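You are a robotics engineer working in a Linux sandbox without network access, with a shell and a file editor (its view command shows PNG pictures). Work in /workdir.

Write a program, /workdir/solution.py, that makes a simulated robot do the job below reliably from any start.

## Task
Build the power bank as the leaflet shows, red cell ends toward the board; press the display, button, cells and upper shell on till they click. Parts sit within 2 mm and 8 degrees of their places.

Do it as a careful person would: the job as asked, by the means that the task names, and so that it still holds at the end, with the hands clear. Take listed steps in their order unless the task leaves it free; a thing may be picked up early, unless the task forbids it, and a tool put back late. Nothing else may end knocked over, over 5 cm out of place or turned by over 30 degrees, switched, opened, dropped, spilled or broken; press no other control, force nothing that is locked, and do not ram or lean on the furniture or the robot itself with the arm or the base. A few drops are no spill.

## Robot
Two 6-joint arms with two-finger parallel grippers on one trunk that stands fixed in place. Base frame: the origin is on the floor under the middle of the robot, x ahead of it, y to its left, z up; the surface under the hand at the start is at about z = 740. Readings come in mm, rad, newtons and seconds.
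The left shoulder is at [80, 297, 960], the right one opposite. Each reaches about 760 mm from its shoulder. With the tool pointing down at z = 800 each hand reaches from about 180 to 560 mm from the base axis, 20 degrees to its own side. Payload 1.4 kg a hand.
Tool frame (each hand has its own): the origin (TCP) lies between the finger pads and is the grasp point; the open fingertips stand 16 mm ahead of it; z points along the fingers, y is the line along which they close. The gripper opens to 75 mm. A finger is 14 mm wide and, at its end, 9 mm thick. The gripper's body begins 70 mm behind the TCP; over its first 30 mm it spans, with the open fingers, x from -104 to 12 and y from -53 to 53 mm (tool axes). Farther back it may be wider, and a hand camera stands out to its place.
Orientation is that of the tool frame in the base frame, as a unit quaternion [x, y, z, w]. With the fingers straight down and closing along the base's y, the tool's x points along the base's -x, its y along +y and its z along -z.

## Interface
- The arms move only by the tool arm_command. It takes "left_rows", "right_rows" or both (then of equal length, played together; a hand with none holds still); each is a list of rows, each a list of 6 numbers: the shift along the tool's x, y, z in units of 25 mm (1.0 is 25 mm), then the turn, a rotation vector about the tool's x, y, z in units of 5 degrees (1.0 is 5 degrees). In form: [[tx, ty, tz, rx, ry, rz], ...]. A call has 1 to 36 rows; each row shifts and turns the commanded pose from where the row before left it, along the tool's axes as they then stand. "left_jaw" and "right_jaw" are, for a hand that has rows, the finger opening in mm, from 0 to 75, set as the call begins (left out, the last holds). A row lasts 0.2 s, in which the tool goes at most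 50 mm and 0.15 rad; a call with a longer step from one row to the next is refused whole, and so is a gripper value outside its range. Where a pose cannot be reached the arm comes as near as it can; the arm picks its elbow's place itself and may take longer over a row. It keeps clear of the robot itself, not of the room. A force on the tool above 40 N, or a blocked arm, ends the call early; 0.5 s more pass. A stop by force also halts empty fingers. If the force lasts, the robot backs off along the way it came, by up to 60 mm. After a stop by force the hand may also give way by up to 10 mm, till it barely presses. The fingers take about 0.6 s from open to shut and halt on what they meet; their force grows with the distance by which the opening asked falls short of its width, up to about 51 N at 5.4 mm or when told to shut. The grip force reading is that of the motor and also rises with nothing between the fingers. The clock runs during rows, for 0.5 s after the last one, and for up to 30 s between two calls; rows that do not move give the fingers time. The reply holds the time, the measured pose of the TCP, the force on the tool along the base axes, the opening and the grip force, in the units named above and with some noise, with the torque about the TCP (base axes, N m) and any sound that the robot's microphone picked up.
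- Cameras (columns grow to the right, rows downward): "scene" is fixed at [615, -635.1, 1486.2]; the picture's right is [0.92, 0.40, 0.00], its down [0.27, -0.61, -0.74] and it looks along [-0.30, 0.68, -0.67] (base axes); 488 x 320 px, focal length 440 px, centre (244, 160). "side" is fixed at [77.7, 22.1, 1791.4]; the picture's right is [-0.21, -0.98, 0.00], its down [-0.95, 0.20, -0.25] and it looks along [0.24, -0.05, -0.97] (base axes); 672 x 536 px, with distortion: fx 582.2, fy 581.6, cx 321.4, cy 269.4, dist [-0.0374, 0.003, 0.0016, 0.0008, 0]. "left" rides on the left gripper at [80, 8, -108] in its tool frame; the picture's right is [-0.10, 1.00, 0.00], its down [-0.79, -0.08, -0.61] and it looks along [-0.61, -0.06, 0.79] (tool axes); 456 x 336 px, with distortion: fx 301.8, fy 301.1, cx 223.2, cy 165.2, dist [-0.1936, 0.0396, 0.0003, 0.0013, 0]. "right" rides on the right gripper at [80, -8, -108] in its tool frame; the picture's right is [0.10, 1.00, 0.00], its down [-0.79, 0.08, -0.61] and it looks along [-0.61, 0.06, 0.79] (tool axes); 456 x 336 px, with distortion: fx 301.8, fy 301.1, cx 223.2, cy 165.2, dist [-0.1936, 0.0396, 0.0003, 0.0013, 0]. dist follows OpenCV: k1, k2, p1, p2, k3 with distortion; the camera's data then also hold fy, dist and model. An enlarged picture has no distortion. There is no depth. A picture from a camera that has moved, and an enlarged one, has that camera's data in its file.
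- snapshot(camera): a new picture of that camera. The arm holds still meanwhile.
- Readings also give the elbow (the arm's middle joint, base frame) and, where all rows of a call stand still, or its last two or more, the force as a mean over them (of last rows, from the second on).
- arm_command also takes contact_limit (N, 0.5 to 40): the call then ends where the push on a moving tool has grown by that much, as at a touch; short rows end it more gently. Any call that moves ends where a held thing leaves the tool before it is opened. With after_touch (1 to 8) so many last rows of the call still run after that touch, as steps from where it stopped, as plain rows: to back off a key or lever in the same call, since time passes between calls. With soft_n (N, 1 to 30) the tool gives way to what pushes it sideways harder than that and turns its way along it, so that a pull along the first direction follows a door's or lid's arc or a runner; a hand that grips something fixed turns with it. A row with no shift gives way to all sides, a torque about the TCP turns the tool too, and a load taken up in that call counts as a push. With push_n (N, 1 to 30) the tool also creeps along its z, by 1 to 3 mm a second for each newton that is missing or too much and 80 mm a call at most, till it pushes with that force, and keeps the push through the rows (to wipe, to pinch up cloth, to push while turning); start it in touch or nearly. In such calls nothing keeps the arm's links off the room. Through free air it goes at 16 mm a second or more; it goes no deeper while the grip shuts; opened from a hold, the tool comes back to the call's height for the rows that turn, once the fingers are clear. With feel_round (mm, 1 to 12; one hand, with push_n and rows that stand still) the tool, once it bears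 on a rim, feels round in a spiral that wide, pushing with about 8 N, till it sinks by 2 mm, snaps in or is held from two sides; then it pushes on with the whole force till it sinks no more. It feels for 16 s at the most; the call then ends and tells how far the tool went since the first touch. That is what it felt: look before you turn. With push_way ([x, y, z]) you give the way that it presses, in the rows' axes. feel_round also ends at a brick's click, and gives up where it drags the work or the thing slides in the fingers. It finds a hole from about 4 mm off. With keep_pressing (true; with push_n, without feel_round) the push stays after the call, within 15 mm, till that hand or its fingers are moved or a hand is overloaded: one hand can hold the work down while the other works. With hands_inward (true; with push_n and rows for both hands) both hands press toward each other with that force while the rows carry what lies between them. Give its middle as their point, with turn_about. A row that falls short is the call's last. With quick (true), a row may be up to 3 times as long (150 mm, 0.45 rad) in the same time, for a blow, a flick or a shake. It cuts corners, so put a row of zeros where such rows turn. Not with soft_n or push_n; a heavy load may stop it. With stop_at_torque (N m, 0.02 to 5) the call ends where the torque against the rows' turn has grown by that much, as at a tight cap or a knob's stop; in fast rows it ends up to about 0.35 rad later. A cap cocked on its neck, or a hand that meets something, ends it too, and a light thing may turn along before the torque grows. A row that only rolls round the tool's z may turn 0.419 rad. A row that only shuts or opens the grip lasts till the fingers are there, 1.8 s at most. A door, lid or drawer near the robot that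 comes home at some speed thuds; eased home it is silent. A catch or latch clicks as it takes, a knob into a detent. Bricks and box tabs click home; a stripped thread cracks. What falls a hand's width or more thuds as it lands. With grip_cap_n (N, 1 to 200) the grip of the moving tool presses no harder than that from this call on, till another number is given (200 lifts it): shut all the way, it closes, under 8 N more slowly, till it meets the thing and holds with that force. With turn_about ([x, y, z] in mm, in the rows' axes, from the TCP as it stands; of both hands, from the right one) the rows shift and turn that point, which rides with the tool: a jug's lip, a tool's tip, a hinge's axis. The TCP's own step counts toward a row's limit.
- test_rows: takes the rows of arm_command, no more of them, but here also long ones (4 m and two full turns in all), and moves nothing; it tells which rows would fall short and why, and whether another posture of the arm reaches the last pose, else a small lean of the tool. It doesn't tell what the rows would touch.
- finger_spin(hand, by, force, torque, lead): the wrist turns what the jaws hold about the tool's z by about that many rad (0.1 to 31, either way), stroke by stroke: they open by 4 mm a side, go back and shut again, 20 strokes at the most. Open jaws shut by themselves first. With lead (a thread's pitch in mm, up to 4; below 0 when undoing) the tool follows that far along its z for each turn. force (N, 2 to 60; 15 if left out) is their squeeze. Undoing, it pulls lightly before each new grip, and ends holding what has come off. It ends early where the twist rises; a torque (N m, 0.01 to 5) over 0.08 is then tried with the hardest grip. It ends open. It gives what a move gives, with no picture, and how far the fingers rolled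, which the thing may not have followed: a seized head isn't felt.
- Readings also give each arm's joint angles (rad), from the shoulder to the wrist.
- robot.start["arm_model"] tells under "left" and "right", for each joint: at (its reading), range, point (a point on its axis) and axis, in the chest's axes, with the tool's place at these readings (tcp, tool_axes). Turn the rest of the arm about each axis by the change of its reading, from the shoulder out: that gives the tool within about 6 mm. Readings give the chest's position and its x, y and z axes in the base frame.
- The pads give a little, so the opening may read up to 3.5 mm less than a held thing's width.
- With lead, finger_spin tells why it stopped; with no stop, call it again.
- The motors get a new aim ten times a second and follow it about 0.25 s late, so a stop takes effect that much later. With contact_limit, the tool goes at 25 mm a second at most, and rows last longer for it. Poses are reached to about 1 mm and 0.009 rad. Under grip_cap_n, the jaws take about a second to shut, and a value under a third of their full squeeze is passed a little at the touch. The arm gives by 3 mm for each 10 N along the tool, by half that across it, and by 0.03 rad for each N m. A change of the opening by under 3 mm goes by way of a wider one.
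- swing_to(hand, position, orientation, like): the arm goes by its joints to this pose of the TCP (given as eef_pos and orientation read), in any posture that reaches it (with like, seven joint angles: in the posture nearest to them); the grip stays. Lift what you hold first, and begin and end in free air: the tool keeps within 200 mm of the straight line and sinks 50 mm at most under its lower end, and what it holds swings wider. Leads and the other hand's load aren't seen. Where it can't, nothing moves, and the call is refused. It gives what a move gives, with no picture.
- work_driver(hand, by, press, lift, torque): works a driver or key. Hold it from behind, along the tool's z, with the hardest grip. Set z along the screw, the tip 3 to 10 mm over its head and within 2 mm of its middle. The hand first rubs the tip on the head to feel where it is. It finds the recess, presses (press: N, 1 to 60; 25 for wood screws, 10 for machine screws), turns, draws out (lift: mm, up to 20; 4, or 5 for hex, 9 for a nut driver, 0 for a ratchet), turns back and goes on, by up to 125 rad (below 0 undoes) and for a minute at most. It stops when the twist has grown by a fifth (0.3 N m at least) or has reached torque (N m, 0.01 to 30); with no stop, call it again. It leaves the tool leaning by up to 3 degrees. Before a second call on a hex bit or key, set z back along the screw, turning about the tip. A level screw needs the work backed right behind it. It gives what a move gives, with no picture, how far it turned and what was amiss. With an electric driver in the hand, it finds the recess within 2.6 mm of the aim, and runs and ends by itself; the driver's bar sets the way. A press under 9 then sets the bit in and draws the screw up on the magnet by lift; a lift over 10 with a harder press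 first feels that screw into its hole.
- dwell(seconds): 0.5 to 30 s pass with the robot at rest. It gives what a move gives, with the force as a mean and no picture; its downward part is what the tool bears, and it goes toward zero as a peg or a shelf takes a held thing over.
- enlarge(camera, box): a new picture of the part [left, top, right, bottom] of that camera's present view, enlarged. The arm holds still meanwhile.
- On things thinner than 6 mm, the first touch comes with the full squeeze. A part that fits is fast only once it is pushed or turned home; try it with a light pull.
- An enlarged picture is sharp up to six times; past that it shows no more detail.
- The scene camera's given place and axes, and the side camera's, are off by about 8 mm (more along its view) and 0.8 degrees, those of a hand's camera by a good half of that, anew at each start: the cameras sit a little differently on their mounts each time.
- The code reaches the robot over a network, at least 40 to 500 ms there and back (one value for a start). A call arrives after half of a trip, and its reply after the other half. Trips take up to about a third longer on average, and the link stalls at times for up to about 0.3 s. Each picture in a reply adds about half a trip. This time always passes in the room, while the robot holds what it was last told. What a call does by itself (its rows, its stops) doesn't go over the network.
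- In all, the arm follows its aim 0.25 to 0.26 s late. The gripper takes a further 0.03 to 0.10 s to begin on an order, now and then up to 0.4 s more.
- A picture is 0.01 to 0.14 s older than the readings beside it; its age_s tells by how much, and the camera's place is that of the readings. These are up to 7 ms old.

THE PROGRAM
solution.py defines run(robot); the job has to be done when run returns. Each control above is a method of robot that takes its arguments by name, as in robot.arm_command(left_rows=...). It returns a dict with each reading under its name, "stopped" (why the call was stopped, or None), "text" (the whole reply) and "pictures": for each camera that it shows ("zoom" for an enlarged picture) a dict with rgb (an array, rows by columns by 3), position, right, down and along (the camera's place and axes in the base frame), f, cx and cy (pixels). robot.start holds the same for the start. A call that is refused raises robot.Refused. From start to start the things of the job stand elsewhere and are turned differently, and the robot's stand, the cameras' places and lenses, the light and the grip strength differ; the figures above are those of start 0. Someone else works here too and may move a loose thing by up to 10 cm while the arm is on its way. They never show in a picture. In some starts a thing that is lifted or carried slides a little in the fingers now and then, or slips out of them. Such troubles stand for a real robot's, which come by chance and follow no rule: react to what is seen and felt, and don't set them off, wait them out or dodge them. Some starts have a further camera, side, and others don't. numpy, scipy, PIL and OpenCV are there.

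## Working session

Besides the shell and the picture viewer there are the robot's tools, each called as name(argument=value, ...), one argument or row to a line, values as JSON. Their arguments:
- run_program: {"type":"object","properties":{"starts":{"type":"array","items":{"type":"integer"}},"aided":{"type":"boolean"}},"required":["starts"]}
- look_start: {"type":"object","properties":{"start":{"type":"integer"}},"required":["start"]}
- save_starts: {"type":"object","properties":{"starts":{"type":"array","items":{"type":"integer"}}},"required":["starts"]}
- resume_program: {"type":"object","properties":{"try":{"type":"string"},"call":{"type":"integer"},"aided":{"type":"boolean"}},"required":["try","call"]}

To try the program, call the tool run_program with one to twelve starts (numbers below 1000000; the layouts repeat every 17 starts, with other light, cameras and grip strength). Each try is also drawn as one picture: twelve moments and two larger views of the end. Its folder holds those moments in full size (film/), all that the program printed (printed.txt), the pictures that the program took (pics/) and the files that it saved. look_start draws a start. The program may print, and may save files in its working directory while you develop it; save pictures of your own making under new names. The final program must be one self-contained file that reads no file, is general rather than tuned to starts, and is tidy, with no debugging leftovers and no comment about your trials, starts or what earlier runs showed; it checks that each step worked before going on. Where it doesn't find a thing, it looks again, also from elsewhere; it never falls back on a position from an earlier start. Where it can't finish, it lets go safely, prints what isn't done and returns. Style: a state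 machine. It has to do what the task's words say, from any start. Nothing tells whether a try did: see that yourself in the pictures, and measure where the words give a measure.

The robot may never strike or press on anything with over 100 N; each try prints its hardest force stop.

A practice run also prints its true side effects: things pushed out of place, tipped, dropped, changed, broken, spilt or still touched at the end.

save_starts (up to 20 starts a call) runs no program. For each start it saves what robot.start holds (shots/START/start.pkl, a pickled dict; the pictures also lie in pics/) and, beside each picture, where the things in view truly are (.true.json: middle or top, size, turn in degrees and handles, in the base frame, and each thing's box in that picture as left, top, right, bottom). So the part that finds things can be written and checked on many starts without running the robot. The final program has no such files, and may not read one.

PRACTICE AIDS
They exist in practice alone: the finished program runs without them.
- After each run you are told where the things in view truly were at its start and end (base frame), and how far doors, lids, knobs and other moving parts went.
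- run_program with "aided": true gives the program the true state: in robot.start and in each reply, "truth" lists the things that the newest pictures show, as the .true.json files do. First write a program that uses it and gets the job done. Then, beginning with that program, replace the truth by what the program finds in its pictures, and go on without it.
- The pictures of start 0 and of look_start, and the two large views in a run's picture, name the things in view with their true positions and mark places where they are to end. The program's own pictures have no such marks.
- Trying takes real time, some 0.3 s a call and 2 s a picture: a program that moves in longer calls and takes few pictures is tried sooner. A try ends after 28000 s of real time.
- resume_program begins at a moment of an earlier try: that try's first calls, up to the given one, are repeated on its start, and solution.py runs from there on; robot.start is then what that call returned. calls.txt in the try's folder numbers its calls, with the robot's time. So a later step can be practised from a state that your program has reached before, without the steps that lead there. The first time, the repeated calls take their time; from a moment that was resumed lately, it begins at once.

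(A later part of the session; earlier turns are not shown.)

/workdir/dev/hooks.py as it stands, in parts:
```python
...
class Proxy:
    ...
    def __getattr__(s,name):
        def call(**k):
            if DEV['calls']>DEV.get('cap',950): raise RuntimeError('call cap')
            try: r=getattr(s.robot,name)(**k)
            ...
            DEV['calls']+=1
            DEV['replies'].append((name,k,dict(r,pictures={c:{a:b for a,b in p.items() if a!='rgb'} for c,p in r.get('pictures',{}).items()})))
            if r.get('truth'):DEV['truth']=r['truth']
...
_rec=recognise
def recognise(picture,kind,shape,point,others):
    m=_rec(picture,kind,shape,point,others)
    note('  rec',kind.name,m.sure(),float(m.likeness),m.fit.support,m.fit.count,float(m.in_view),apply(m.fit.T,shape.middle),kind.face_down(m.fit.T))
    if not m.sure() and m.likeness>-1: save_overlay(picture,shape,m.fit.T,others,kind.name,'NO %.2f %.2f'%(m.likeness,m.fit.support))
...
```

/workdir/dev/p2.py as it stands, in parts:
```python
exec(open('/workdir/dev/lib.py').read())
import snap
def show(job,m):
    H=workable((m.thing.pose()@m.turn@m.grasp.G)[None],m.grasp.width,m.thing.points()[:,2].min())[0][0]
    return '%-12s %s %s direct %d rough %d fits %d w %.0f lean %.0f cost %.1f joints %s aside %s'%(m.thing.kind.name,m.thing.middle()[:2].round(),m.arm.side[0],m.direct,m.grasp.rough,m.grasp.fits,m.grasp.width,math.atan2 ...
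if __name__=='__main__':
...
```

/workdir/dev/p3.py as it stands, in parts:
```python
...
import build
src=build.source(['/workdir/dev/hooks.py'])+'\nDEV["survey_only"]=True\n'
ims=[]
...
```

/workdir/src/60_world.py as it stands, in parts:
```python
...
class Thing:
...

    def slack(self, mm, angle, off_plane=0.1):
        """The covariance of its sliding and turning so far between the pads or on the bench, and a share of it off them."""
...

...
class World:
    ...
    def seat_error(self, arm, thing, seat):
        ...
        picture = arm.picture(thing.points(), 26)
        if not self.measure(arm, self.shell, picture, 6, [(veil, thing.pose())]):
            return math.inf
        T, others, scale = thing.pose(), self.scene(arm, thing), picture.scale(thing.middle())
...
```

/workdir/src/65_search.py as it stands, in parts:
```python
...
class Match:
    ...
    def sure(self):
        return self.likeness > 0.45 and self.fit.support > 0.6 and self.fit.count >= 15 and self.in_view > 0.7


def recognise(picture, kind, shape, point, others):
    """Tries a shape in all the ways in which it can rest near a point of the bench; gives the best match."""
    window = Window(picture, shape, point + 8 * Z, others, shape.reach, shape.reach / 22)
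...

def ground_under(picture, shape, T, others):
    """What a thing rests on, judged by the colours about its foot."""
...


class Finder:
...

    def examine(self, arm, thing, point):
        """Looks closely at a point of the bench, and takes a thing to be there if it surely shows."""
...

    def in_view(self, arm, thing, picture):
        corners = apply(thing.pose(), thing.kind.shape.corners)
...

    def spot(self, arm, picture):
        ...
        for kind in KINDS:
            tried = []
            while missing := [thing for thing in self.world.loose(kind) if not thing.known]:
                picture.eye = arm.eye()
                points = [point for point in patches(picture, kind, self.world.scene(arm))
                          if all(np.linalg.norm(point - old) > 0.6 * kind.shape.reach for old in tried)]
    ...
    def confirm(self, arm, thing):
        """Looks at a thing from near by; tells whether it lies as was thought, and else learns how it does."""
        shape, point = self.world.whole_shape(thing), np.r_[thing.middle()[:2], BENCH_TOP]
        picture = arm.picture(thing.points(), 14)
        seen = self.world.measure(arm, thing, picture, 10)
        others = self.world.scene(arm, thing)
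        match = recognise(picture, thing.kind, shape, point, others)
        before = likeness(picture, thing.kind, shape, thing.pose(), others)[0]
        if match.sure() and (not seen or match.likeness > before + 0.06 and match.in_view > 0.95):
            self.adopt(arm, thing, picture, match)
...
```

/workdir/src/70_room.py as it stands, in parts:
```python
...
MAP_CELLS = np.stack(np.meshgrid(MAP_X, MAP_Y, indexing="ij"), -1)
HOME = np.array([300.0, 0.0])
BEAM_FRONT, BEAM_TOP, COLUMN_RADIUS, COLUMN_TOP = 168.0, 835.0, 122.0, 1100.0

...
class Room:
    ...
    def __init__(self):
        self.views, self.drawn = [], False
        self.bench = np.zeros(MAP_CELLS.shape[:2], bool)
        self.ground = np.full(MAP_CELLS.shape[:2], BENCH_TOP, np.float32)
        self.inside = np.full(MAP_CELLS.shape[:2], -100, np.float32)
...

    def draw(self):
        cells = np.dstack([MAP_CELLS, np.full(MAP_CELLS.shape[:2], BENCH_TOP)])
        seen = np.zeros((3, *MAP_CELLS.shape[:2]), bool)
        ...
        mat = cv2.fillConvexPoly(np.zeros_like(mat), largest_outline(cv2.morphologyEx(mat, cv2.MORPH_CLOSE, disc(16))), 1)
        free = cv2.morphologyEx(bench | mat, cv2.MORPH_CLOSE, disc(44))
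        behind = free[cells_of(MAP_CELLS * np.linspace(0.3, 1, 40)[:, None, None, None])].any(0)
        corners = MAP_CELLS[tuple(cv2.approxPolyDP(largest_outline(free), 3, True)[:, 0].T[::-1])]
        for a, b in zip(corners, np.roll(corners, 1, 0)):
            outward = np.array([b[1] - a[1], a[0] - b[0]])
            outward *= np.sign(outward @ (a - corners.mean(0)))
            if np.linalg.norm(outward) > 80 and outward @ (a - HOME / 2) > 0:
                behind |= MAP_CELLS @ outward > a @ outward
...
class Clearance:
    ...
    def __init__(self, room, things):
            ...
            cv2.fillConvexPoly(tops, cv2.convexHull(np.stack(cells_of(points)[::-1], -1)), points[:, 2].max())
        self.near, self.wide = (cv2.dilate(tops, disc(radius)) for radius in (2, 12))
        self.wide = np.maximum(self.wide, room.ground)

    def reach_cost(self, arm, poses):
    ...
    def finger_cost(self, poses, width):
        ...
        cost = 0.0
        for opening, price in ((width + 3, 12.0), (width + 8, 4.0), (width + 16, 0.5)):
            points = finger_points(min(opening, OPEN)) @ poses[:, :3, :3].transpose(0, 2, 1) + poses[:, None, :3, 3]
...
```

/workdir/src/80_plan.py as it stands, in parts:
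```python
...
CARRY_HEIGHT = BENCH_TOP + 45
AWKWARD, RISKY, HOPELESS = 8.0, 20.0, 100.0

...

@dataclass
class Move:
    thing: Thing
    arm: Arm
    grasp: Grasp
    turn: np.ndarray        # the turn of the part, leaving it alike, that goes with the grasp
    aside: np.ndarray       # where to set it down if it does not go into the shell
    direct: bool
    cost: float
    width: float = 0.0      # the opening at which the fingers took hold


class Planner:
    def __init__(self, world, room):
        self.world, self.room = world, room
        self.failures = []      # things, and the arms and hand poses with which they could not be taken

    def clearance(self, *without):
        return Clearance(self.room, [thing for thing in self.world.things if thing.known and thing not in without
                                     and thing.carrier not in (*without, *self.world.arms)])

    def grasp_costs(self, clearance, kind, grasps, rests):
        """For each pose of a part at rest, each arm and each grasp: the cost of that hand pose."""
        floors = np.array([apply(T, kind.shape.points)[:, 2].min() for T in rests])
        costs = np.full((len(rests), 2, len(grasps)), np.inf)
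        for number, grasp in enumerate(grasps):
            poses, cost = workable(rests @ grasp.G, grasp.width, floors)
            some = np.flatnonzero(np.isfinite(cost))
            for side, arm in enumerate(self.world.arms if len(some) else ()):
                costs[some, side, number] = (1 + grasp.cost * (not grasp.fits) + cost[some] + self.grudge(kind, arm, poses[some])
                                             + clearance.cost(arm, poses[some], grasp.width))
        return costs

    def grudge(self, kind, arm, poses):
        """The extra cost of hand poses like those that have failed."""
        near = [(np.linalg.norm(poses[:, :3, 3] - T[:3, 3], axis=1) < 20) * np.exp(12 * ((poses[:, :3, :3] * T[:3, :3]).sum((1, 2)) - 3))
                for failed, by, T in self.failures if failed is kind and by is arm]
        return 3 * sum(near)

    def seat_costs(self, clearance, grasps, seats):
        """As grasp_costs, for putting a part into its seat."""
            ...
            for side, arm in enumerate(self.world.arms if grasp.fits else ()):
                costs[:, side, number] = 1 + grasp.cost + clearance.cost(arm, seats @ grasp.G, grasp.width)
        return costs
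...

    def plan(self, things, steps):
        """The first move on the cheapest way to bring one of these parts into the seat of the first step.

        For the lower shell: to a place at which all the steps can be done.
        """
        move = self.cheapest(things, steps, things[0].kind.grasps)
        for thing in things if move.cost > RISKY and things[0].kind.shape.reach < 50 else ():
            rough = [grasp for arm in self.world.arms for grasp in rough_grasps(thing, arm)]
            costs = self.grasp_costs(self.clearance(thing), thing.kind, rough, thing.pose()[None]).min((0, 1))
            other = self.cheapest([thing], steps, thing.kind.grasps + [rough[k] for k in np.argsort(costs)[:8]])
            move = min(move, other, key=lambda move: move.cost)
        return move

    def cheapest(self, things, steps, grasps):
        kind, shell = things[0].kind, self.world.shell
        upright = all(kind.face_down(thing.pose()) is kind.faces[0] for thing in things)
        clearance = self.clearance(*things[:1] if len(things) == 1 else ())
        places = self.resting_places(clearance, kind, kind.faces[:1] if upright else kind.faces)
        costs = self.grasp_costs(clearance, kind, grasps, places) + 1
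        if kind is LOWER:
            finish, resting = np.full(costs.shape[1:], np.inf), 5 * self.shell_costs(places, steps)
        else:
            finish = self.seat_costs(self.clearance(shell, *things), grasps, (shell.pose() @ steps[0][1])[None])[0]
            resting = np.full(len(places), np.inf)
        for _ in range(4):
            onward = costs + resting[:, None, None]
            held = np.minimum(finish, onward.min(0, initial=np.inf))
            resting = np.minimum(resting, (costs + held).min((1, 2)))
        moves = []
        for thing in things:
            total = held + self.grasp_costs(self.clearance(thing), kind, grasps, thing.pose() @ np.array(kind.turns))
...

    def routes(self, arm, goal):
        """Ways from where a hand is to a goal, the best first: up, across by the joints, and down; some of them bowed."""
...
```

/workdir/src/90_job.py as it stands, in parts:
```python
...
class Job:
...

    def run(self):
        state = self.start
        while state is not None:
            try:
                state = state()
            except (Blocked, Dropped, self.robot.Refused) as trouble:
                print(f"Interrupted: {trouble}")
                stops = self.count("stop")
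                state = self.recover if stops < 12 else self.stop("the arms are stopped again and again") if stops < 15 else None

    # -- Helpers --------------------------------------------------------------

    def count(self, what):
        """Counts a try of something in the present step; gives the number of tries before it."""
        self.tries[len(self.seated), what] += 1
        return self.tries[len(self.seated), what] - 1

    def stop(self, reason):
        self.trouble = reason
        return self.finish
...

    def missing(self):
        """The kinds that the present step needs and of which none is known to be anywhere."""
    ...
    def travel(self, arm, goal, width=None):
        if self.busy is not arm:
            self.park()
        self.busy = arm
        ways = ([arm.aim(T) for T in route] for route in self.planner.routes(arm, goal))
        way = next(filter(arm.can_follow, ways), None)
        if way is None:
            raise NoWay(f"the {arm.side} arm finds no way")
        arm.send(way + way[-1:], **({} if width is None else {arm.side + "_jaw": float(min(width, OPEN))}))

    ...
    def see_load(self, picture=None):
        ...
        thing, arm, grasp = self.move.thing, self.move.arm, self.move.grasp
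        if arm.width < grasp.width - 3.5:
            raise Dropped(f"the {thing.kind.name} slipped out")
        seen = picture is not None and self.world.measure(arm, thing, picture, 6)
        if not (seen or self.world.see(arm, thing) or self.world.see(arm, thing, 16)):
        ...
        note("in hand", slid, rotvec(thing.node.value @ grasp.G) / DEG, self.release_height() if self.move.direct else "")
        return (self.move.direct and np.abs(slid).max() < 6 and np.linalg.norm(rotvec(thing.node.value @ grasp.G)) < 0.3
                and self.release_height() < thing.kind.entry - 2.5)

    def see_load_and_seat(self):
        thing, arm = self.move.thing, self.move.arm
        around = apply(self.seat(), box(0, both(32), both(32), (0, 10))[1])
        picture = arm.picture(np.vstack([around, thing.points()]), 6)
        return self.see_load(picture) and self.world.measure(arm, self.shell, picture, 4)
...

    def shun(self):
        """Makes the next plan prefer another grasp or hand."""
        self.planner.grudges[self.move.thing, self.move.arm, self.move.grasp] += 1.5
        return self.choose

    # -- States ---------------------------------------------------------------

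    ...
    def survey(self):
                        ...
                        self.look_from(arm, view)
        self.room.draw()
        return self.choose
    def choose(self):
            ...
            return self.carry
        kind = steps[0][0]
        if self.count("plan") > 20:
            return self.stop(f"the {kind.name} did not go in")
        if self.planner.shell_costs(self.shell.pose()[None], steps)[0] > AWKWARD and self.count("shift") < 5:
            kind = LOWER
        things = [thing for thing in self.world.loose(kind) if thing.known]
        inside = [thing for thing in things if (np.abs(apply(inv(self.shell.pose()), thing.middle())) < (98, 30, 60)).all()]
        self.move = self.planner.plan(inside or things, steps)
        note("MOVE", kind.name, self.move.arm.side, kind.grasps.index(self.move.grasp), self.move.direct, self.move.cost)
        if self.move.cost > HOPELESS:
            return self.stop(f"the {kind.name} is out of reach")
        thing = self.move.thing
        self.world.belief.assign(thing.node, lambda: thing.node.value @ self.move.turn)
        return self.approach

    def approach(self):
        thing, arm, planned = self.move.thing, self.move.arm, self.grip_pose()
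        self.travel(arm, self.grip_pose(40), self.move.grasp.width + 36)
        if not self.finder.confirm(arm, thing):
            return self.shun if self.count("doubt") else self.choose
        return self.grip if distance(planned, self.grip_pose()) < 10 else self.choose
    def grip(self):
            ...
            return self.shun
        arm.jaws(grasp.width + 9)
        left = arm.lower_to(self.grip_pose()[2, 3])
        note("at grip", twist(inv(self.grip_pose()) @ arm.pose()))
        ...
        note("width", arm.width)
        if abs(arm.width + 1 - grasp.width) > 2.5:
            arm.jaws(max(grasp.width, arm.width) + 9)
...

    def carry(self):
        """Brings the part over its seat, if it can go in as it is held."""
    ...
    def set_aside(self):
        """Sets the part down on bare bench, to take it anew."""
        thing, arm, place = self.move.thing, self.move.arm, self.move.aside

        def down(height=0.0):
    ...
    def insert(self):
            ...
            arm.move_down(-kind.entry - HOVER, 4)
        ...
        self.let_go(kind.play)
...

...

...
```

View /workdir/tmp/a.png

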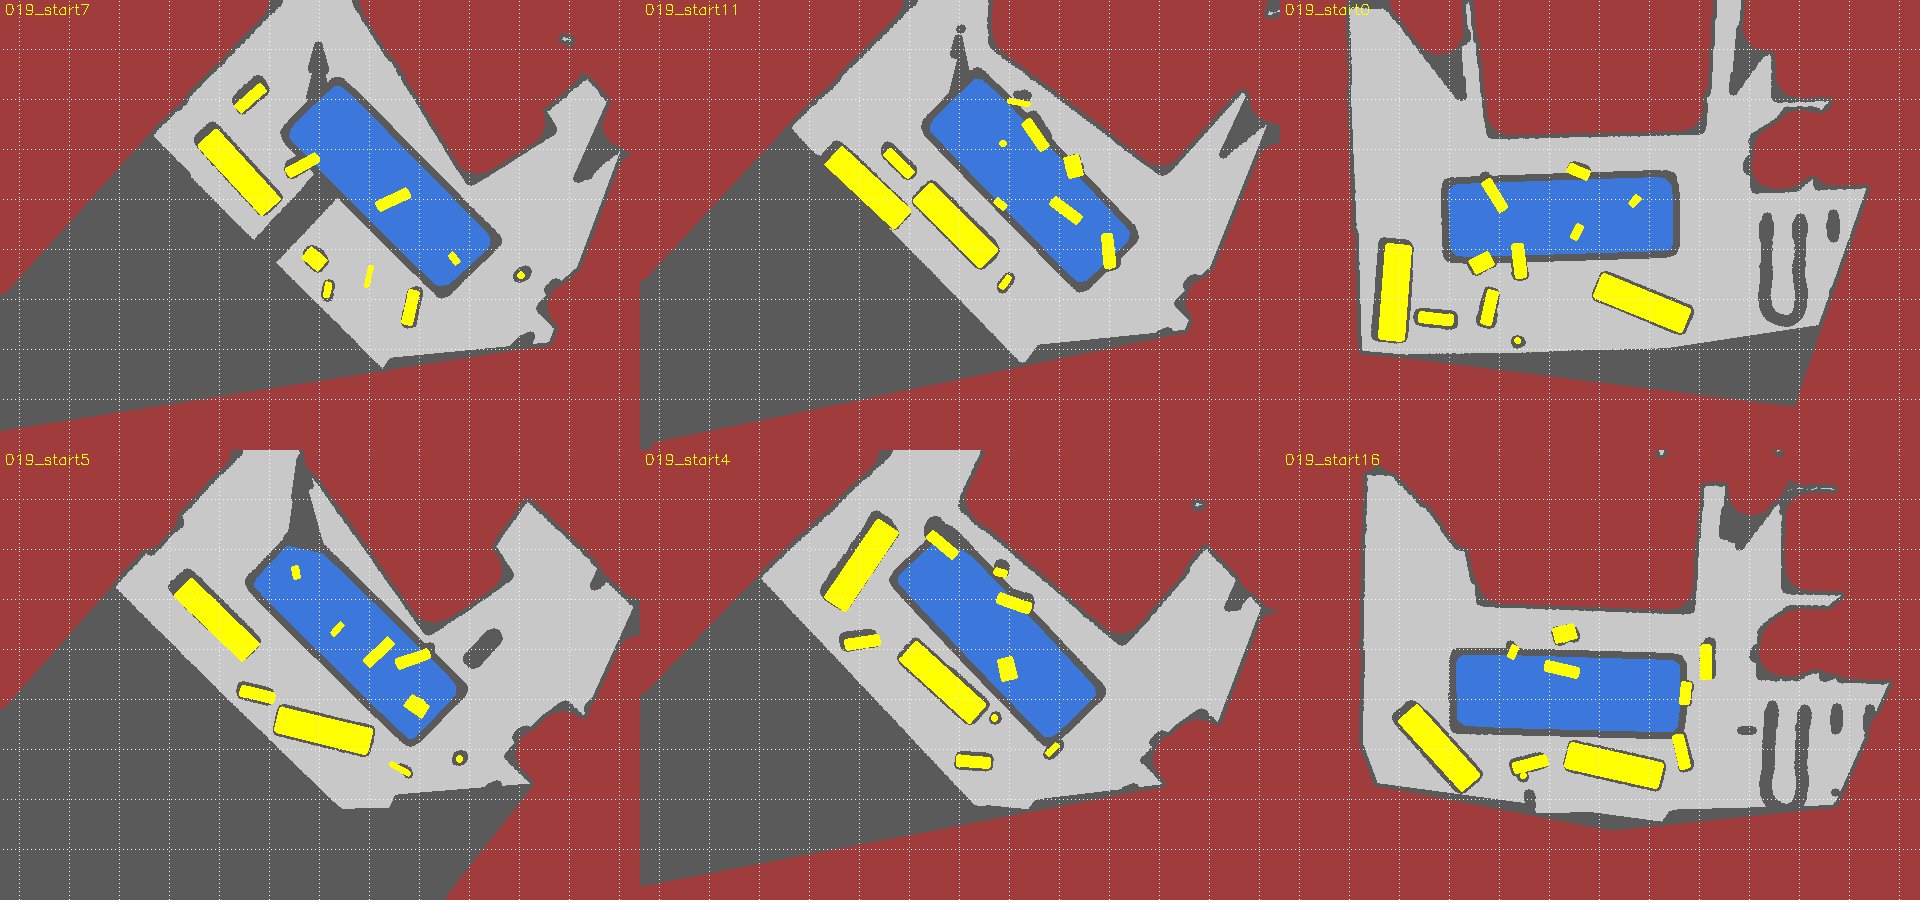

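```bash
cd /workdir && cat > dev/ed.py <<'EOF'
def sub(f,a,b,n=1):
    f='/workdir/src/'+f if '/' not in f else f
    s=open(f).read();assert s.count(a)>=1,(f,a);open(f,'w').write(s.replace(a,b) if n==0 else s.replace(a,b,n))
def cut(f,a,b,new):
    """replaces from the start of a up to the start of b"""
    f='/workdir/src/'+f if '/' not in f else f
    s=open(f).read();i=s.index(a);j=s.index(b,i+1) if b else len(s);open(f,'w').write(s[:i]+new+s[j:])
EOF
python3 - <<'EOF'
exec(open('/workdir/dev/ed.py').read())
R='70_room.py'
sub(R,'outward @ (a - HOME / 2) > 0','outward @ a > 0')
sub(R,'HOME = np.array([300.0, 0.0])\n','')
sub('80_plan.py','AWKWARD, RISKY','HOME = np.array([300.0, 0.0])\nAWKWARD, RISKY')
sub(R,'''    def draw(self):
''','''    def draw(self, things):
        """Draws the map anew. What lies under these things counts as bench."""
        self.beneath |= Clearance(self, things).wide > BENCH_TOP + MAT_THICKNESS
''')
sub(R,'''        self.bench = np.zeros(MAP_CELLS.shape[:2], bool)
''','''        self.bench, self.beneath = np.zeros((2, *MAP_CELLS.shape[:2]), bool)
''')
sub(R,'''        free = cv2.morphologyEx(bench | mat, cv2.MORPH_CLOSE, disc(44))
''','''        free = cv2.morphologyEx(bench | mat, cv2.MORPH_CLOSE, disc(44))
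        under = self.beneath & cv2.fillConvexPoly(np.zeros_like(free), largest_outline(free), 1)
        bench, free = bench | under, free | under
''')
P='80_plan.py'
cut(P,'@dataclass\nclass Move','    def seat_costs','''@dataclass
class Move:
    thing: Thing
    arm: Arm
    grasp: Grasp
    origin: np.ndarray      # the part's pose where it is taken, turned in the way that goes with the grasp
    direct: bool            # whether it goes into the shell without being set down
    cost: float
    width: float = 0.0      # the opening at which the fingers took hold


class Planner:
    def __init__(self, world, room):
        self.world, self.room = world, room
        self.failures = []      # arms, and poses in which they did not get on

    def clearance(self, *without):
        return Clearance(self.room, [thing for thing in self.world.things if thing.known and thing not in without
                                     and thing.carrier not in (*without, *self.world.arms)])

    def hand_costs(self, clearance, arm, poses, width):
        """The cost of hand poses, which is the higher the more they are like those that have failed."""
        costs = 1 + clearance.cost(arm, poses, width)
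        for T in (T for by, T in self.failures if by is arm):
            near = np.linalg.norm(poses[:, :2, 3] - T[:2, 3], axis=1) < 20
            costs += 3 * near * np.exp(8 * ((poses[:, :3, :3] * T[:3, :3]).sum((1, 2)) - 3))
        return costs

    def grasp_costs(self, clearance, kind, grasps, rests):
        """For each pose of a part at rest, each arm and each grasp: the cost of that hand pose."""
        floors = np.array([apply(T, kind.shape.points)[:, 2].min() for T in rests])
        costs = np.full((len(rests), 2, len(grasps)), np.inf)
        for number, grasp in enumerate(grasps):
            poses, cost = workable(rests @ grasp.G, grasp.width, floors)
            some = np.flatnonzero(np.isfinite(cost))
            for side, arm in enumerate(self.world.arms if len(some) else ()):
                costs[some, side, number] = (cost[some] + grasp.cost * (not grasp.fits)
                                             + self.hand_costs(clearance, arm, poses[some], grasp.width))
        return costs

''')
sub(P,'1 + grasp.cost + clearance.cost(arm, seats @ grasp.G, grasp.width)','grasp.cost + self.hand_costs(clearance, arm, seats @ grasp.G, grasp.width)')
cut(P,'    def cheapest(','    def routes(','''    def ways(self, things, steps, grasps):
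        """For a part that is held, by each arm and in each grasp: the costs of seating it at once, and of going on by
        way of each of some resting places; and those places."""
        kind, shell = things[0].kind, self.world.shell
        upright = all(kind.face_down(thing.pose()) is kind.faces[0] for thing in things)
        clearance = self.clearance(*things[:1] if len(things) == 1 else ())
        places = self.resting_places(clearance, kind, kind.faces[:1] if upright else kind.faces)
        costs = self.grasp_costs(clearance, kind, grasps, places) + 1
        if kind is LOWER:
            finish, resting = np.full(costs.shape[1:], np.inf), 5 * self.shell_costs(places, steps)
        else:
            finish = self.seat_costs(self.clearance(shell, *things), grasps, (shell.pose() @ steps[0][1])[None])[0]
            resting = np.full(len(places), np.inf)
        for _ in range(4):
            held = np.minimum(finish, (costs + resting[:, None, None]).min(0, initial=np.inf))
            resting = np.minimum(resting, (costs + held).min((1, 2)))
        return finish, costs + resting[:, None, None], places

    def cheapest(self, things, steps, grasps):
        finish, onward, _ = self.ways(things, steps, grasps)
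        held, moves = np.minimum(finish, onward.min(0, initial=np.inf)), []
        for thing in things:
            origins = thing.pose() @ np.array(thing.kind.turns)
            total = held + self.grasp_costs(self.clearance(thing), thing.kind, grasps, origins)
            alike, side, number = np.unravel_index(total.argmin(), total.shape)
            moves.append(Move(thing, self.world.arms[side], grasps[number], origins[alike],
                              bool(finish[side, number] <= held[side, number]), total.min()))
        return min(moves, key=lambda move: move.cost)

    def place_for(self, move, steps):
        """Where best to set down the part that is held; where it came from, if nothing else will do."""
        thing = move.thing
        present = Grasp(inv(thing.node.value), move.width, False, HOPELESS)
        _, onward, places = self.ways([thing], steps, thing.kind.grasps + [present])
        costs = onward[:, self.world.arms.index(move.arm), -1]
        return places[costs.argmin()] if np.isfinite(costs).any() else move.origin

''')
J='90_job.py'
sub(J,'''        if way is None:
            raise NoWay''','''        if way is None:
            self.planner.failures.append((arm, goal))
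            raise NoWay''')
sub(J,'''        if arm.width < grasp.width - 3.5:
            raise Dropped(f"the {thing.kind.name} slipped out")
''','''        if self.slipped():
            raise Dropped(f"the {thing.kind.name} slipped out")
''')
sub(J,'''    def missing(self):''','''    def slipped(self):
        return self.holding() and self.move.arm.width < (2 if self.move.grasp.rough else self.move.width - 2.5)

    def missing(self):''')
sub(J,'''        return (self.move.direct and np.abs(slid).max() < 6 and np''','''        return (self.move.direct and np.abs(slid).max() < 6 and slid[2] < 2.5
                and np''')
sub(J,''' @ grasp.G)) < 0.3
                and self.release''',''' @ grasp.G)) < 0.3 and self.release''')
cut(J,'    def shun(','    # -- States','''    def shun(self):
        """Makes the next plans avoid the pose in which the hand is."""
        self.planner.failures.append((self.busy, self.busy.pose()))
        return self.choose

''')
sub(J,'self.room.draw()','self.room.draw([thing for thing in self.world.riders(None) if first])')
cut(J,'        kind = steps[0][0]\n','    def approach(','''        kind = steps[0][0]
        if self.count("plan") > 20:
            return self.stop(f"the {kind.name} did not go in")
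        things = [thing for thing in self.world.loose(kind) if thing.known]
        inside = [thing for thing in things if (np.abs(apply(inv(self.shell.pose()), thing.middle())) < (98, 30, 60)).all()]
        self.move = self.planner.plan(inside or things, steps)
        awkward = self.planner.shell_costs(self.shell.pose()[None], steps)[0]
        if awkward > AWKWARD and not inside and self.count("shift") < 4:
            better = self.planner.plan([self.shell], steps)
            if better.cost < min(4 * awkward, HOPELESS / 2):
                self.move = better
        thing = self.move.thing
        note("MOVE", thing.kind.name, self.move.arm.side, "r" if self.move.grasp.rough else thing.kind.grasps.index(self.move.grasp), self.move.direct, self.move.cost)
        if self.move.cost > HOPELESS:
            return self.stop(f"the {kind.name} is out of reach")
        alike = inv(thing.pose()) @ self.move.origin
        self.world.belief.assign(thing.node, lambda: thing.node.value @ alike)
        return self.approach

''')
cut(J,'        if abs(arm.width + 1 - grasp.width) > 2.5:','    def carry(','''        if not (2 if grasp.rough else grasp.width - 3.5) < arm.width < grasp.width + 1.5:
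            arm.jaws(max(grasp.width, arm.width) + 9)
            thing.loosen(3, 0.15, 0.5)
            self.rise()
            return self.shun
        self.move.width = arm.width
        thing.grip(arm, grasp)
        arm.move_down(-30, 5)
        return self.carry

''')
sub('60_world.py','''    def slack(self''','''    def grip(self, arm, grasp):
        """Takes in that the fingers have shut on it, and so drawn it square between them."""
        self.hand_to(arm)
        if grasp.rough:
            return self.loosen(3, 0.2, 1)
        across = np.abs(grasp.G[:3, 1])
        self.belief.loosen(self.node, np.r_[0.4 + 3 * across, 0.15 - 0.13 * across])

        def off_centre():
            D = self.node.value @ grasp.G
            return np.array([apply(D, FINGERTIP)[1], D[1, 0], D[1, 2]])

        self.belief.observe(off_centre, np.diag(np.array([0.15, 0.008, 0.015]) ** -2))

    def slack(self''')
sub(J,'''        thing, arm, place = self.move.thing, self.move.arm, self.move.aside
''','''        thing, arm = self.move.thing, self.move.arm
        place = self.planner.place_for(self.move, STEPS[len(self.seated):])
''')
sub(J,'''            return self.set_aside if self.count("miss") % 5 == 4 else self.insert
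''','''            if self.count("miss") % 5 < 4:
                return self.insert
            self.shun()
            return self.set_aside
''')
sub(J,'''        error = self.world.seat_error(arm, thing, seat) if kind is not UPPER else 0.0
''','''        error = self.world.seat_error(arm, thing, seat)
''')
sub('60_world.py','''        if not self.measure(arm, self.shell, picture, 6, [(veil, thing.pose())]):
''','''        if thing.kind is not UPPER and not self.measure(arm, self.shell, picture, 6, [(veil, thing.pose())]):
''')
sub(J,'''        T = self.seat() @ pose(top, self.move.grasp.G[:3, :3]) @ shift(*-FINGERTIP)
''','''        axes = self.move.grasp.G[:3, :3]
        T = self.seat() @ pose(top, axes) @ shift(*-FINGERTIP) @ shift(x=-5 * (axes[2, 2] > -0.99))
''')
cut(J,'    def recover(','    def finish(','''    def recover(self):
        arm, dropped = self.busy, self.slipped()
        if dropped:
            self.move.thing.hand_to(None)
        if arm is not None:
            if not dropped:
                self.shun()
            arm.back_off()
        if dropped:
            arm.jaws(OPEN)
            self.finder.lose(arm, self.move.thing)
        elif self.holding():
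            self.move.direct = False
        return self.finish if self.trouble else self.choose

''')
cut(J,'''    def run(self):''','''    # -- Helpers''','''    def run(self):
        state = self.start
        while state is not None:
            try:
                state = state()
            except (Blocked, Dropped, self.robot.Refused) as trouble:
                print(f"Interrupted: {trouble}")
                stops, state = self.count("stop"), self.recover
                if stops >= 12:
                    self.trouble = "the arms are stopped again and again"
                if stops >= 16:
                    break
        if self.trouble:
            left = ", ".join(kind.name for kind, _ in STEPS[len(self.seated):])
            print(f"Not done, as {self.trouble}. Still to be fitted: {left or 'nothing'}.")
        else:
            print("The power bank is built.")

''')
cut(J,'''        self.park()
        if self.trouble:''','''

def run(''','''        self.park()
''')
EOF
sed -n '/def see_load(/,/def see_load_and/p' src/90_job.py; python3 dev/build.py dev/hooks.py; sed -i "s/m.thing.pose()@m.turn@m.grasp.G/m.origin@m.grasp.G/; s/ aside %s//; s/,m.aside\[:2,3\].round()//" dev/p2.py; python3 dev/p2.py 019_start4_end 019_start16_289 019_start11_584
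```

```text
    def see_load(self, picture=None):
        """Feels and looks whether the part is still held as it was; tells whether it can go into the shell so."""
        thing, arm, grasp = self.move.thing, self.move.arm, self.move.grasp
        if self.slipped():
            raise Dropped(f"the {thing.kind.name} slipped out")
        seen = picture is not None and self.world.measure(arm, thing, picture, 6)
        if not (seen or self.world.see(arm, thing) or self.world.see(arm, thing, 16)):
            return False
        slid = apply(inv(thing.node.value), FINGERTIP) - apply(grasp.G, FINGERTIP)
        note("in hand", slid, rotvec(thing.node.value @ grasp.G) / DEG, self.release_height() if self.move.direct else "")
        return (self.move.direct and np.abs(slid).max() < 6 and slid[2] < 2.5
                and np.linalg.norm(rotvec(thing.node.value @ grasp.G)) < 0.3 and self.release_height() < thing.kind.entry - 2.5)

    def see_load_and_seat(self):
019_start4_end shell cost [1.]
lower shell  [446.  35.] l direct 0 rough 0 fits 0 w 49 lean 0 cost 8.0 joints [1.29 0.89 1.63] 2.1s
cell         [714.  34.] l direct 0 rough 1 fits 0 w 67 lean 52 cost 15.9 joints [0.61 0.21 0.1 ] 4.5s
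upper shell  [672. 195.] l direct 0 rough 0 fits 0 w 48 lean 45 cost 9.3 joints [1.12 0.16 0.37] 2.2s
019_start16_289 shell cost [1.]
lower shell  [270. -25.] l direct 0 rough 0 fits 0 w 49 lean 0 cost 8.0 joints [1.6  0.73 0.71] 2.2s
button       [247. 155.] l direct 1 rough 0 fits 1 w 9 lean -0 cost 18.5 joints [2.37 0.4  0.8 ] 1.1s
cell         [461.  80.] l direct 1 rough 0 fits 1 w 18 lean 0 cost 2.1 joints [ 1.41  0.84 -1.77] 1.2s
cell         [ 478. -207.] r direct 0 rough 0 fits 1 w 18 lean 14 cost 6.1 joints [1.66 0.48 0.2 ] 1.3s
cell         [ 299. -159.] r direct 1 rough 0 fits 1 w 18 lean 0 cost 2.0 joints [2.13 0.49 0.25] 1.5s
cell         [271. 141.] l direct 0 rough 0 fits 1 w 18 lean 0 cost 6.0 joints [2.22 0.46 0.57] 1.4s
upper shell  [302. 324.] l direct 1 rough 0 fits 1 w 48 lean 0 cost 2.0 joints [ 2.31  0.42 -0.55] 2.0s
019_start11_584 shell cost [1.]
lower shell  [442.  13.] l direct 0 rough 0 fits 0 w 49 lean -0 cost 8.0 joints [1.2  0.93 1.61] 2.0s
upper shell  [519. 185.] l direct 0 rough 0 fits 0 w 48 lean 30 cost 74.4 joints [ 1.6   0.56 -1.24] 2.0s
```

```bash
cd /workdir && python3 - <<'EOF'
exec(open('/workdir/dev/ed.py').read())
R='70_room.py'
sub(R,'''        self.near, self.wide = (cv2.dilate(tops, disc(radius)) for radius in (2, 12))
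        self.wide = np.maximum(self.wide, room.ground)
''','''        self.tops, self.near = tops, cv2.dilate(tops, disc(2))
        self.wide = np.maximum(cv2.dilate(tops, disc(12)), room.ground)
''')
cut(R,'        for opening, price in','        return cost\n','''        for play, tops, price in ((5, self.tops, 8.0), (9, self.tops, 3.0), (9, self.near, 3.0), (16, self.near, 0.5)):
            points = finger_points(min(width + play, OPEN)) @ poses[:, :3, :3].transpose(0, 2, 1) + poses[:, None, :3, 3]
            cost = cost + price * (points[..., 2] < tops[cells_of(points)] + 2).sum(1) ** 0.25
''')
S='65_search.py'
cut(S,'def recognise(','def ground_under','''def about(point, axis, angle):
    return pose(point) @ turn(axis, angle) @ pose(-point)


def recognise(picture, kind, shape, point, others, tumbled=False):
    """Tries a shape in all the ways in which it can rest near a point, or has tumbled there; gives the best match."""
    window = Window(picture, shape, point + 8 * Z, others, shape.reach, shape.reach / 22)
    guesses = []
    for face in kind.faces:
        yaws = np.arange(1 if kind.spin is not None and face[kind.spin] and not tumbled else 24) * 15 * DEG
        tilts = [about(shape.middle, axis, angle * DEG) for number, axis in enumerate(np.eye(3)) for angle in (-28, 28)
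                 if tumbled and not axis @ face and number != kind.spin]
        for tilt in [SAME, *tilts]:
            tries = [window.best_shift(kind.resting(face, point, yaw) @ tilt) for yaw in yaws]
            guesses += [(score, T) for k, (score, T) in enumerate(tries)
                        if score >= max(tries[k - 1][0], tries[(k + 1) % len(tries)][0])]
    guesses.sort(key=lambda guess: -guess[0])
    matches = []
    for score, T in guesses[:10 if tumbled else 6]:
        if score < 0.7 * guesses[0][0]:
            break
        near = Window(picture, shape, apply(T, shape.middle), others, shape.reach / 6, shape.reach / 35)
        for axis in (Z, X, Y, Z, X, Y) if tumbled else (Z,):
            turned = (about(apply(T, shape.middle), axis, angle * DEG) @ T for angle in (0, -3, 3, -6, 6, -9, 9))
            T = max(map(near.best_shift, turned), key=lambda guess: guess[0])[1]
        tilt = 0.05 if shape.reach > 50 else 0.12
        fit = fit_shape(picture, shape, T, T, np.diag(np.square([5, 5, 5, tilt, tilt, tilt])), others)
        matches.append(Match(fit, *likeness(picture, kind, shape, fit.T, others)))
    return max(matches, default=Match(Fit(SAME), -1, 0), key=Match.rank)


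def patches(picture, kind, scene, shell=None):
    """Points under the patches of a kind's colour that lie amid bench or mat, or on a shell; the largest first."""
    own, ground, covered = picture.suits(kind.colour), picture.suits(BACKGROUND), picture.covered(scene, 5)
    upon = np.zeros_like(covered)
    if shell is not None:
        upon = picture.covered([shell], 5) & ~picture.covered([entry for entry in scene if entry[0] is not shell[0]], 3)
    mask = (own > 0.1) & (own > ground) & (~covered | upon)
    _, _, sizes, centres = cv2.connectedComponentsWithStats(cv2.morphologyEx(np.uint8(mask), cv2.MORPH_CLOSE, np.ones((3, 3))))
    reach, found = kind.shape.reach, []
    ring = (reach + 8) * np.array([(math.cos(a), math.sin(a), 0) for a in np.arange(24) * 15 * DEG])
    for (_, _, width, height, area), centre in zip(sizes[1:], centres[1:]):
        point = picture.onto_plane(centre, BENCH_TOP + 8 + 7 * upon[round(centre[1]), round(centre[0])])[0]
        scale = picture.scale(point)
        if area < max(5, (0.15 * reach * scale) ** 2) or max(width, height) > (3 * reach * kind.number + 10) * scale:
            continue
        around = picture.project(point + ring)
        u, v = np.int32(around[picture.holds(around)].T)
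        if (ground[v, u] > 0.03).sum() >= 0.35 * (~covered[v, u]).sum():
            found.append((-area, len(found), point - 8 * Z))
    return [point for _, _, point in sorted(found)]


''')
sub(S,'''self.fit.count >= 15 and self.in_view > 0.7
''','''self.fit.count >= 15 and self.in_view > 0.7

    def rank(self):
        return self.likeness + self.fit.support / 2 + 0.03 * self.fit.T[2, 2]
''')
cut(S,'    def examine(','    def in_view(','''    def match(self, arm, thing, picture, point):
        """The best match near a point. A thing that has been lost may have fallen, and lie in any way."""
        shape, others = self.world.whole_shape(thing), self.world.scene(arm, thing)
        match = recognise(picture, thing.kind, shape, point, others)
        if self.was_lost(thing.kind) and match.likeness > 0.1 and match.rank() < 1.25:
            tumbled = recognise(picture, thing.kind, shape, point, others, True)
            match = tumbled if tumbled.rank() > match.rank() + 0.08 else match
        return match

    def was_lost(self, kind):
        return any(lost is kind for lost, _ in self.misses)

    def examine(self, arm, thing, point):
        """Looks closely at a point, and takes a thing to lie there if it surely shows."""
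        shape = self.world.whole_shape(thing)
        for _ in range(2):
            picture = arm.picture([point + 8 * Z], 1.2 * shape.reach + 12)
            match = self.match(arm, thing, picture, point)
            middle = apply(match.fit.T, shape.middle)
            if match.likeness < 0.3 or picture.holds(picture.project(apply(match.fit.T, shape.points))).all():
                break
            point = np.r_[middle[:2], point[2]]
        misses = sum(kind is thing.kind and np.linalg.norm(middle - place) < 12 for kind, place in self.misses)
        if match.sure() and misses < 4:
            self.adopt(arm, thing, picture, match)

''')
sub(S,'''            tried = []
''','''            tried, shell = [], self.world.shell
            upon = (LOWER.shape, shell.pose()) if shell.known and self.was_lost(kind) else None
''')
sub(S,'patches(picture, kind, self.world.scene(arm))','patches(picture, kind, self.world.scene(arm), upon)')
sub(S,'''        shape, point = self.world.whole_shape(thing), np.r_[thing.middle()[:2], BENCH_TOP]
''','''        shape, point = self.world.whole_shape(thing), np.r_[thing.middle()[:2], max(thing.points()[:, 2].min(), BENCH_TOP)]
''')
sub(S,'''        others = self.world.scene(arm, thing)
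        match = recognise(picture, thing.kind, shape, point, others)
        before = likeness(picture, thing.kind, shape, thing.pose(), others)[0]
''','''        match = self.match(arm, thing, picture, point)
        before = likeness(picture, thing.kind, shape, thing.pose(), self.world.scene(arm, thing))[0]
''')
J='90_job.py'
sub(J,'''        arm.jaws(grasp.width + 9)
        left''','''        crowded = self.planner.clearance(thing).finger_cost(self.grip_pose()[None], grasp.width)[0] > 5
        arm.jaws(grasp.width + (6 if crowded else 9))
        left''')
sub('/workdir/dev/hooks.py','''def recognise(picture,kind,shape,point,others):
    m=_rec(picture,kind,shape,point,others)
    note('  rec',kind.name,''','''def recognise(picture,kind,shape,point,others,tumbled=False):
    m=_rec(picture,kind,shape,point,others,tumbled)
    note('  rec',kind.name+'*'*tumbled,''')
sub('/workdir/dev/hooks.py',"DEV.get('cap',950)","DEV.get('cap',1100)")
EOF
python3 dev/build.py dev/hooks.py;python3 dev/p2.py 019_start16_289 | head -3; ls snaps
cat > dev/t12.py <<'EOF'
exec(open('/workdir/dev/lib.py').read())
import snap,replay
job=snap.load('019_start8_232',globals());w=job.world;arm=w.arms[0]
start,R=pickle.load(open('/workdir/runs/019_start8/replies.pkl','rb'));F=replay.picfiles('/workdir/runs/019_start8')
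bar=w.loose(BAR)[0];bar.hand_to(None);bar.known=False;job.finder.misses.append((BAR,bar.middle()))
for c in (233,234,235): arm.take(R[c-1][2])
def pic(c): return Picture(dict(R[c-1][2]['pictures']['zoom'],rgb=np.array(Image.open(F[c]).convert('RGB'))),arm.balance,arm.eye())
p=pic(236);w.measure(arm,w.shell,p,6)
pts=patches(p,BAR,w.scene(arm),(LOWER.shape,w.shell.pose()));print([apply(inv(w.shell.pose()),x).round() for x in pts])
ims=[]
for tumbled in (False,True):
    p=pic(237);t0=time.time();m=recognise(p,BAR,BAR.shape,pts[0],w.scene(arm),tumbled);print(m.likeness,m.fit.support,m.fit.count,m.in_view,m.rank(),apply(m.fit.T,BAR.shape.middle),m.fit.T[2,:3],time.time()-t0)
    ims.append(draw(p,[(BAR.shape,m.fit.T)],2,w.scene(arm)))
mont(ims,'/workdir/tmp/a.png',2,1)
EOF
rm -f tmp/*; python3 dev/t12.py
```

```text
019_start16_289 shell cost [1.]
lower shell  [270. -25.] l direct 0 rough 0 fits 0 w 49 lean 0 cost 8.0 joints [1.6  0.73 0.71] 2.5s
button       [247. 155.] l direct 1 rough 0 fits 1 w 9 lean 14 cost 22.5 joints [ 2.56  0.16 -0.63] 3.7s
019_start11_584.pkl
019_start15_end.pkl
019_start16_289.pkl
019_start4_end.pkl
019_start6_end.pkl
019_start7_end.pkl
019_start8_232.pkl
[array([222., -93.,  -1.]), array([-287., -149.,    1.]), array([-71., -17.,   7.]), array([-44., -21.,   7.]), array([-66.,  15.,   7.]), array([-65.,  -5.,   7.]), array([142., -25.,  -1.]), array([206., -84.,  -1.]), array([ 250., -155.,   -1.])]
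0.0 0.0 0 0.0 0.03 [186.29 174.23 748.04] [0. 0. 1.] 0.8445219993591309
0.0 0.0 0 0.0 0.03 [189.47 140.13 748.04] [0. 0. 1.] 4.780170440673828
```

```bash
cd /workdir && cat >> dev/t12.py <<'EOF'
p=pic(236);own=p.suits(BLACK);m=(own>0.1)&(own>p.suits(BACKGROUND))
im=p.rgb.astype('u1');im2=im.copy();im2[m]=(255,0,255)
g=replay.picfiles('/workdir/runs/019_start16');k=[n for n in g if n>289][:2]
up=lambda a:cv2.resize(a[30:140,100:370],None,fx=3.3,fy=3.3,interpolation=cv2.INTER_NEAREST)
mont([up(im),up(im2),g[k[0]],g[k[1]]],'/workdir/tmp/a.png',2,1)
print(apply(inv(w.shell.pose()),w.things[-2].middle()))
EOF
rm -f tmp/*; python3 dev/t12.py | tail -1
```

```text
[-10.26   0.23  33.18]
```

View /workdir/tmp/a.png

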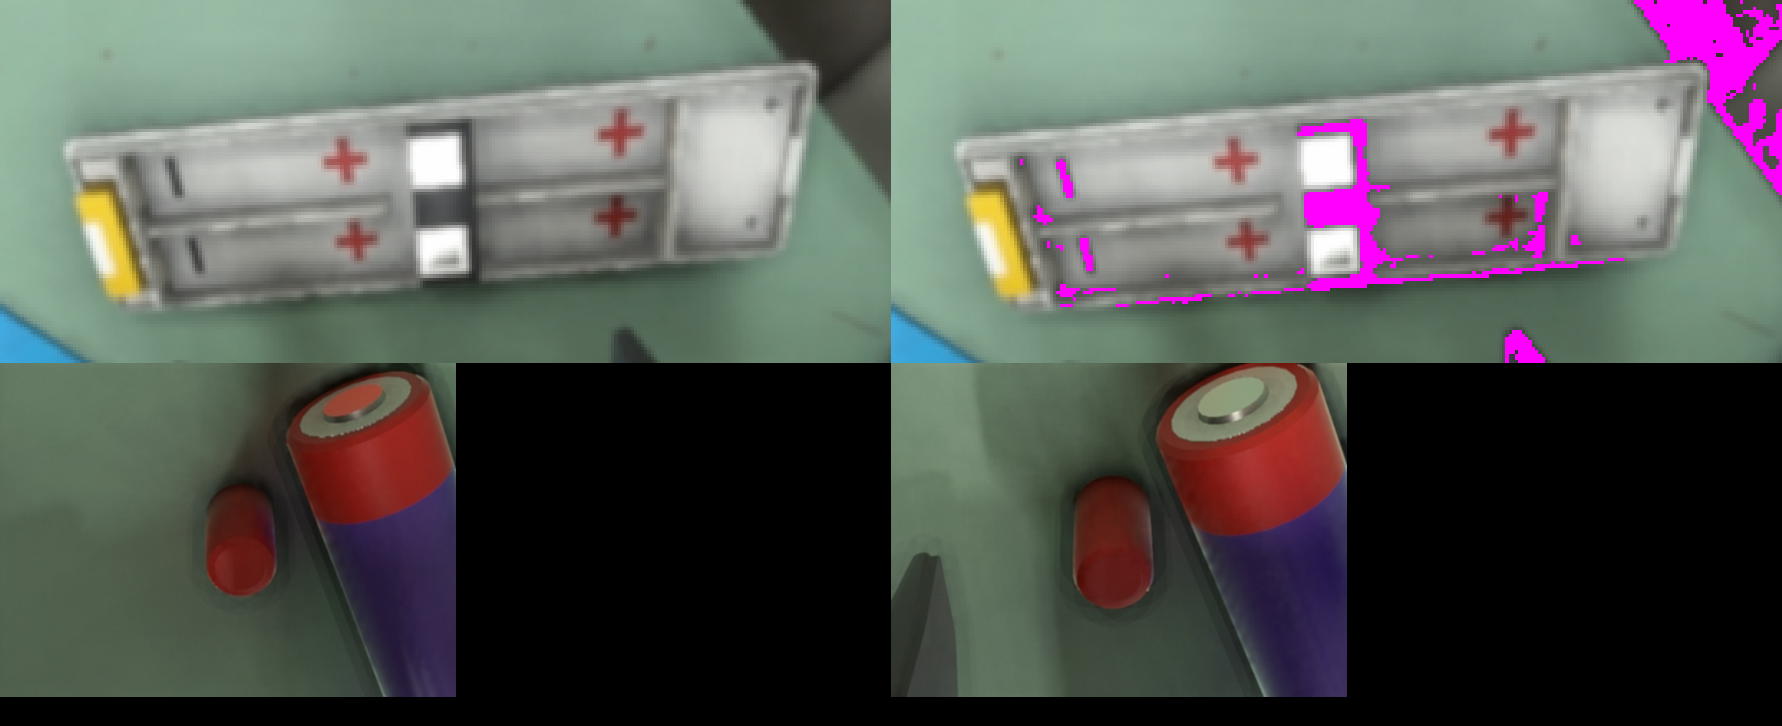

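```bash
cd /workdir && python3 - <<'EOF'
exec(open('/workdir/dev/ed.py').read())
S='65_search.py'
cut(S,'    upon = np.zeros_like(covered)','    reach, found =','''    mask, upon = (own > 0.1) & (own > ground), np.zeros_like(covered)
    if shell is not None:
        upon = picture.covered([shell], 5) & ~picture.covered([entry for entry in scene if entry[0] is not shell[0]], 3)
        thick = np.ones((math.ceil(2.5 * picture.scale(shell[1][:3, 3])),) * 2)
        upon &= cv2.morphologyEx(np.uint8(mask & (own > picture.suits(WHITE))), cv2.MORPH_OPEN, thick) > 0
    mask = cv2.morphologyEx(np.uint8(mask & ~covered | upon), cv2.MORPH_CLOSE, np.ones((3, 3)))
    _, labels, sizes, centres = cv2.connectedComponentsWithStats(mask)
''')
sub(S,'''    for (_, _, width, height, area), centre in zip(sizes[1:], centres[1:]):
        point = picture.onto_plane(centre, BENCH_TOP + 8 + 7 * upon[round(centre[1]), round(centre[0])])[0]
''','''    for (_, _, width, height, area), centre, raised in zip(sizes[1:], centres[1:], np.bincount(labels.ravel(), upon.ravel())[1:]):
        point = picture.onto_plane(centre, BENCH_TOP + 8 + 7 * raised / area)[0]
''')
sub(S,'''.sum() >= 0.35 * (~covered[v, u]).sum():''','''.sum() > 0.35 * (~covered[v, u]).sum() or raised:''')
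P='80_plan.py'
cut(P,'    def plan(','    def ways(','''    def plan(self, things, steps):
        """The first move on the cheapest way to bring one of these parts into its seat; it may be to move another away.

        For the lower shell: to a place at which all the steps can be done.
        """
        kind, grasps = things[0].kind, things[0].kind.grasps
        move = self.cheapest(things, steps, grasps)
        for thing in things if move.cost > RISKY and kind.shape.reach < 50 else ():
            rough = [grasp for arm in self.world.arms for grasp in rough_grasps(thing, arm)]
            costs = self.grasp_costs(self.clearance(thing), kind, rough, thing.pose()[None]).min((0, 1))
            more = kind.grasps + [rough[k] for k in np.argsort(costs)[:8]]
            if (other := self.cheapest([thing], steps, more)).cost <= move.cost:
                move, grasps = other, more
        return move if move.cost < RISKY else self.make_room(move, steps, grasps)

    def make_room(self, move, steps, grasps):
        """The move that takes away a part which is in the way of this move, or else this move."""
        def pick_cost(*without):
            return self.grasp_costs(self.clearance(thing, *without), thing.kind, grasps, origins).min()

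        thing = move.thing
        origins = thing.pose() @ np.array(thing.kind.turns)
        near = [other for other in self.world.riders(None) if other is not thing and distance(other.pose(), thing.pose()) < 200]
        other = min(near, key=pick_cost, default=thing)
        if pick_cost(other) < pick_cost() - 8:
            away = self.cheapest([other], steps, other.kind.grasps, False)
            return away if away.cost < move.cost else move
        return move

''')
sub(P,'''            finish = self.seat_costs(self.clearance(shell, *things), grasps, (shell.pose() @ steps[0][1])[None])[0]
''','''            seat = shell.pose() @ next(seat for fitted, seat in steps if fitted is kind)
            finish = self.seat_costs(self.clearance(shell, *things), grasps, seat[None])[0]
''')
sub(P,'''    def cheapest(self, things, steps, grasps):
        finish, onward, _ = self.ways(things, steps, grasps)
''','''    def cheapest(self, things, steps, grasps, due=True):
        finish, onward, _ = self.ways(things, steps, grasps)
        finish = np.where(due, finish, np.inf)
''')
sub(P,'bool(finish[side, number] <= held[side, number])','bool(finish[side, number] <= held[side, number] < np.inf)')
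EOF
python3 dev/build.py dev/hooks.py;python3 dev/p2.py 019_start16_289 | head -3;python3 - <<'EOF'
s=open('/workdir/dev/t12.py').read();s=s[:s.index("p=pic(236);own")].replace('pts[0],w','min(pts,key=lambda x:np.linalg.norm(x-w.shell.middle())),w');open('/workdir/dev/t12.py','w').write(s)
EOF
rm -f tmp/*; python3 dev/t12.py
```

```text
019_start16_289 shell cost [1.]
lower shell  [270. -25.] l direct 0 rough 0 fits 0 w 49 lean 0 cost 8.0 joints [1.6  0.73 0.71] 2.7s
cell         [271. 141.] l direct 0 rough 0 fits 1 w 18 lean 0 cost 6.0 joints [2.22 0.46 0.57] 7.3s
[array([ 4., -5.,  7.]), array([222., -93.,  -1.]), array([-287., -149.,    1.]), array([ 9., 19.,  7.]), array([142., -25.,  -1.]), array([206., -84.,  -1.]), array([ 250., -155.,   -1.])]
-0.030385177419904826 0.4666666666666667 14 0.9986357435197817 0.20325372185587048 [272.73   9.76 766.62] [-0.03 -1.    0.01] 0.8858444690704346
0.06327651207313693 0.8461538461538461 55 0.9996357012750455 0.48776975644011666 [279.97   6.96 750.94] [-0.92  0.4   0.05] 4.901866912841797
```

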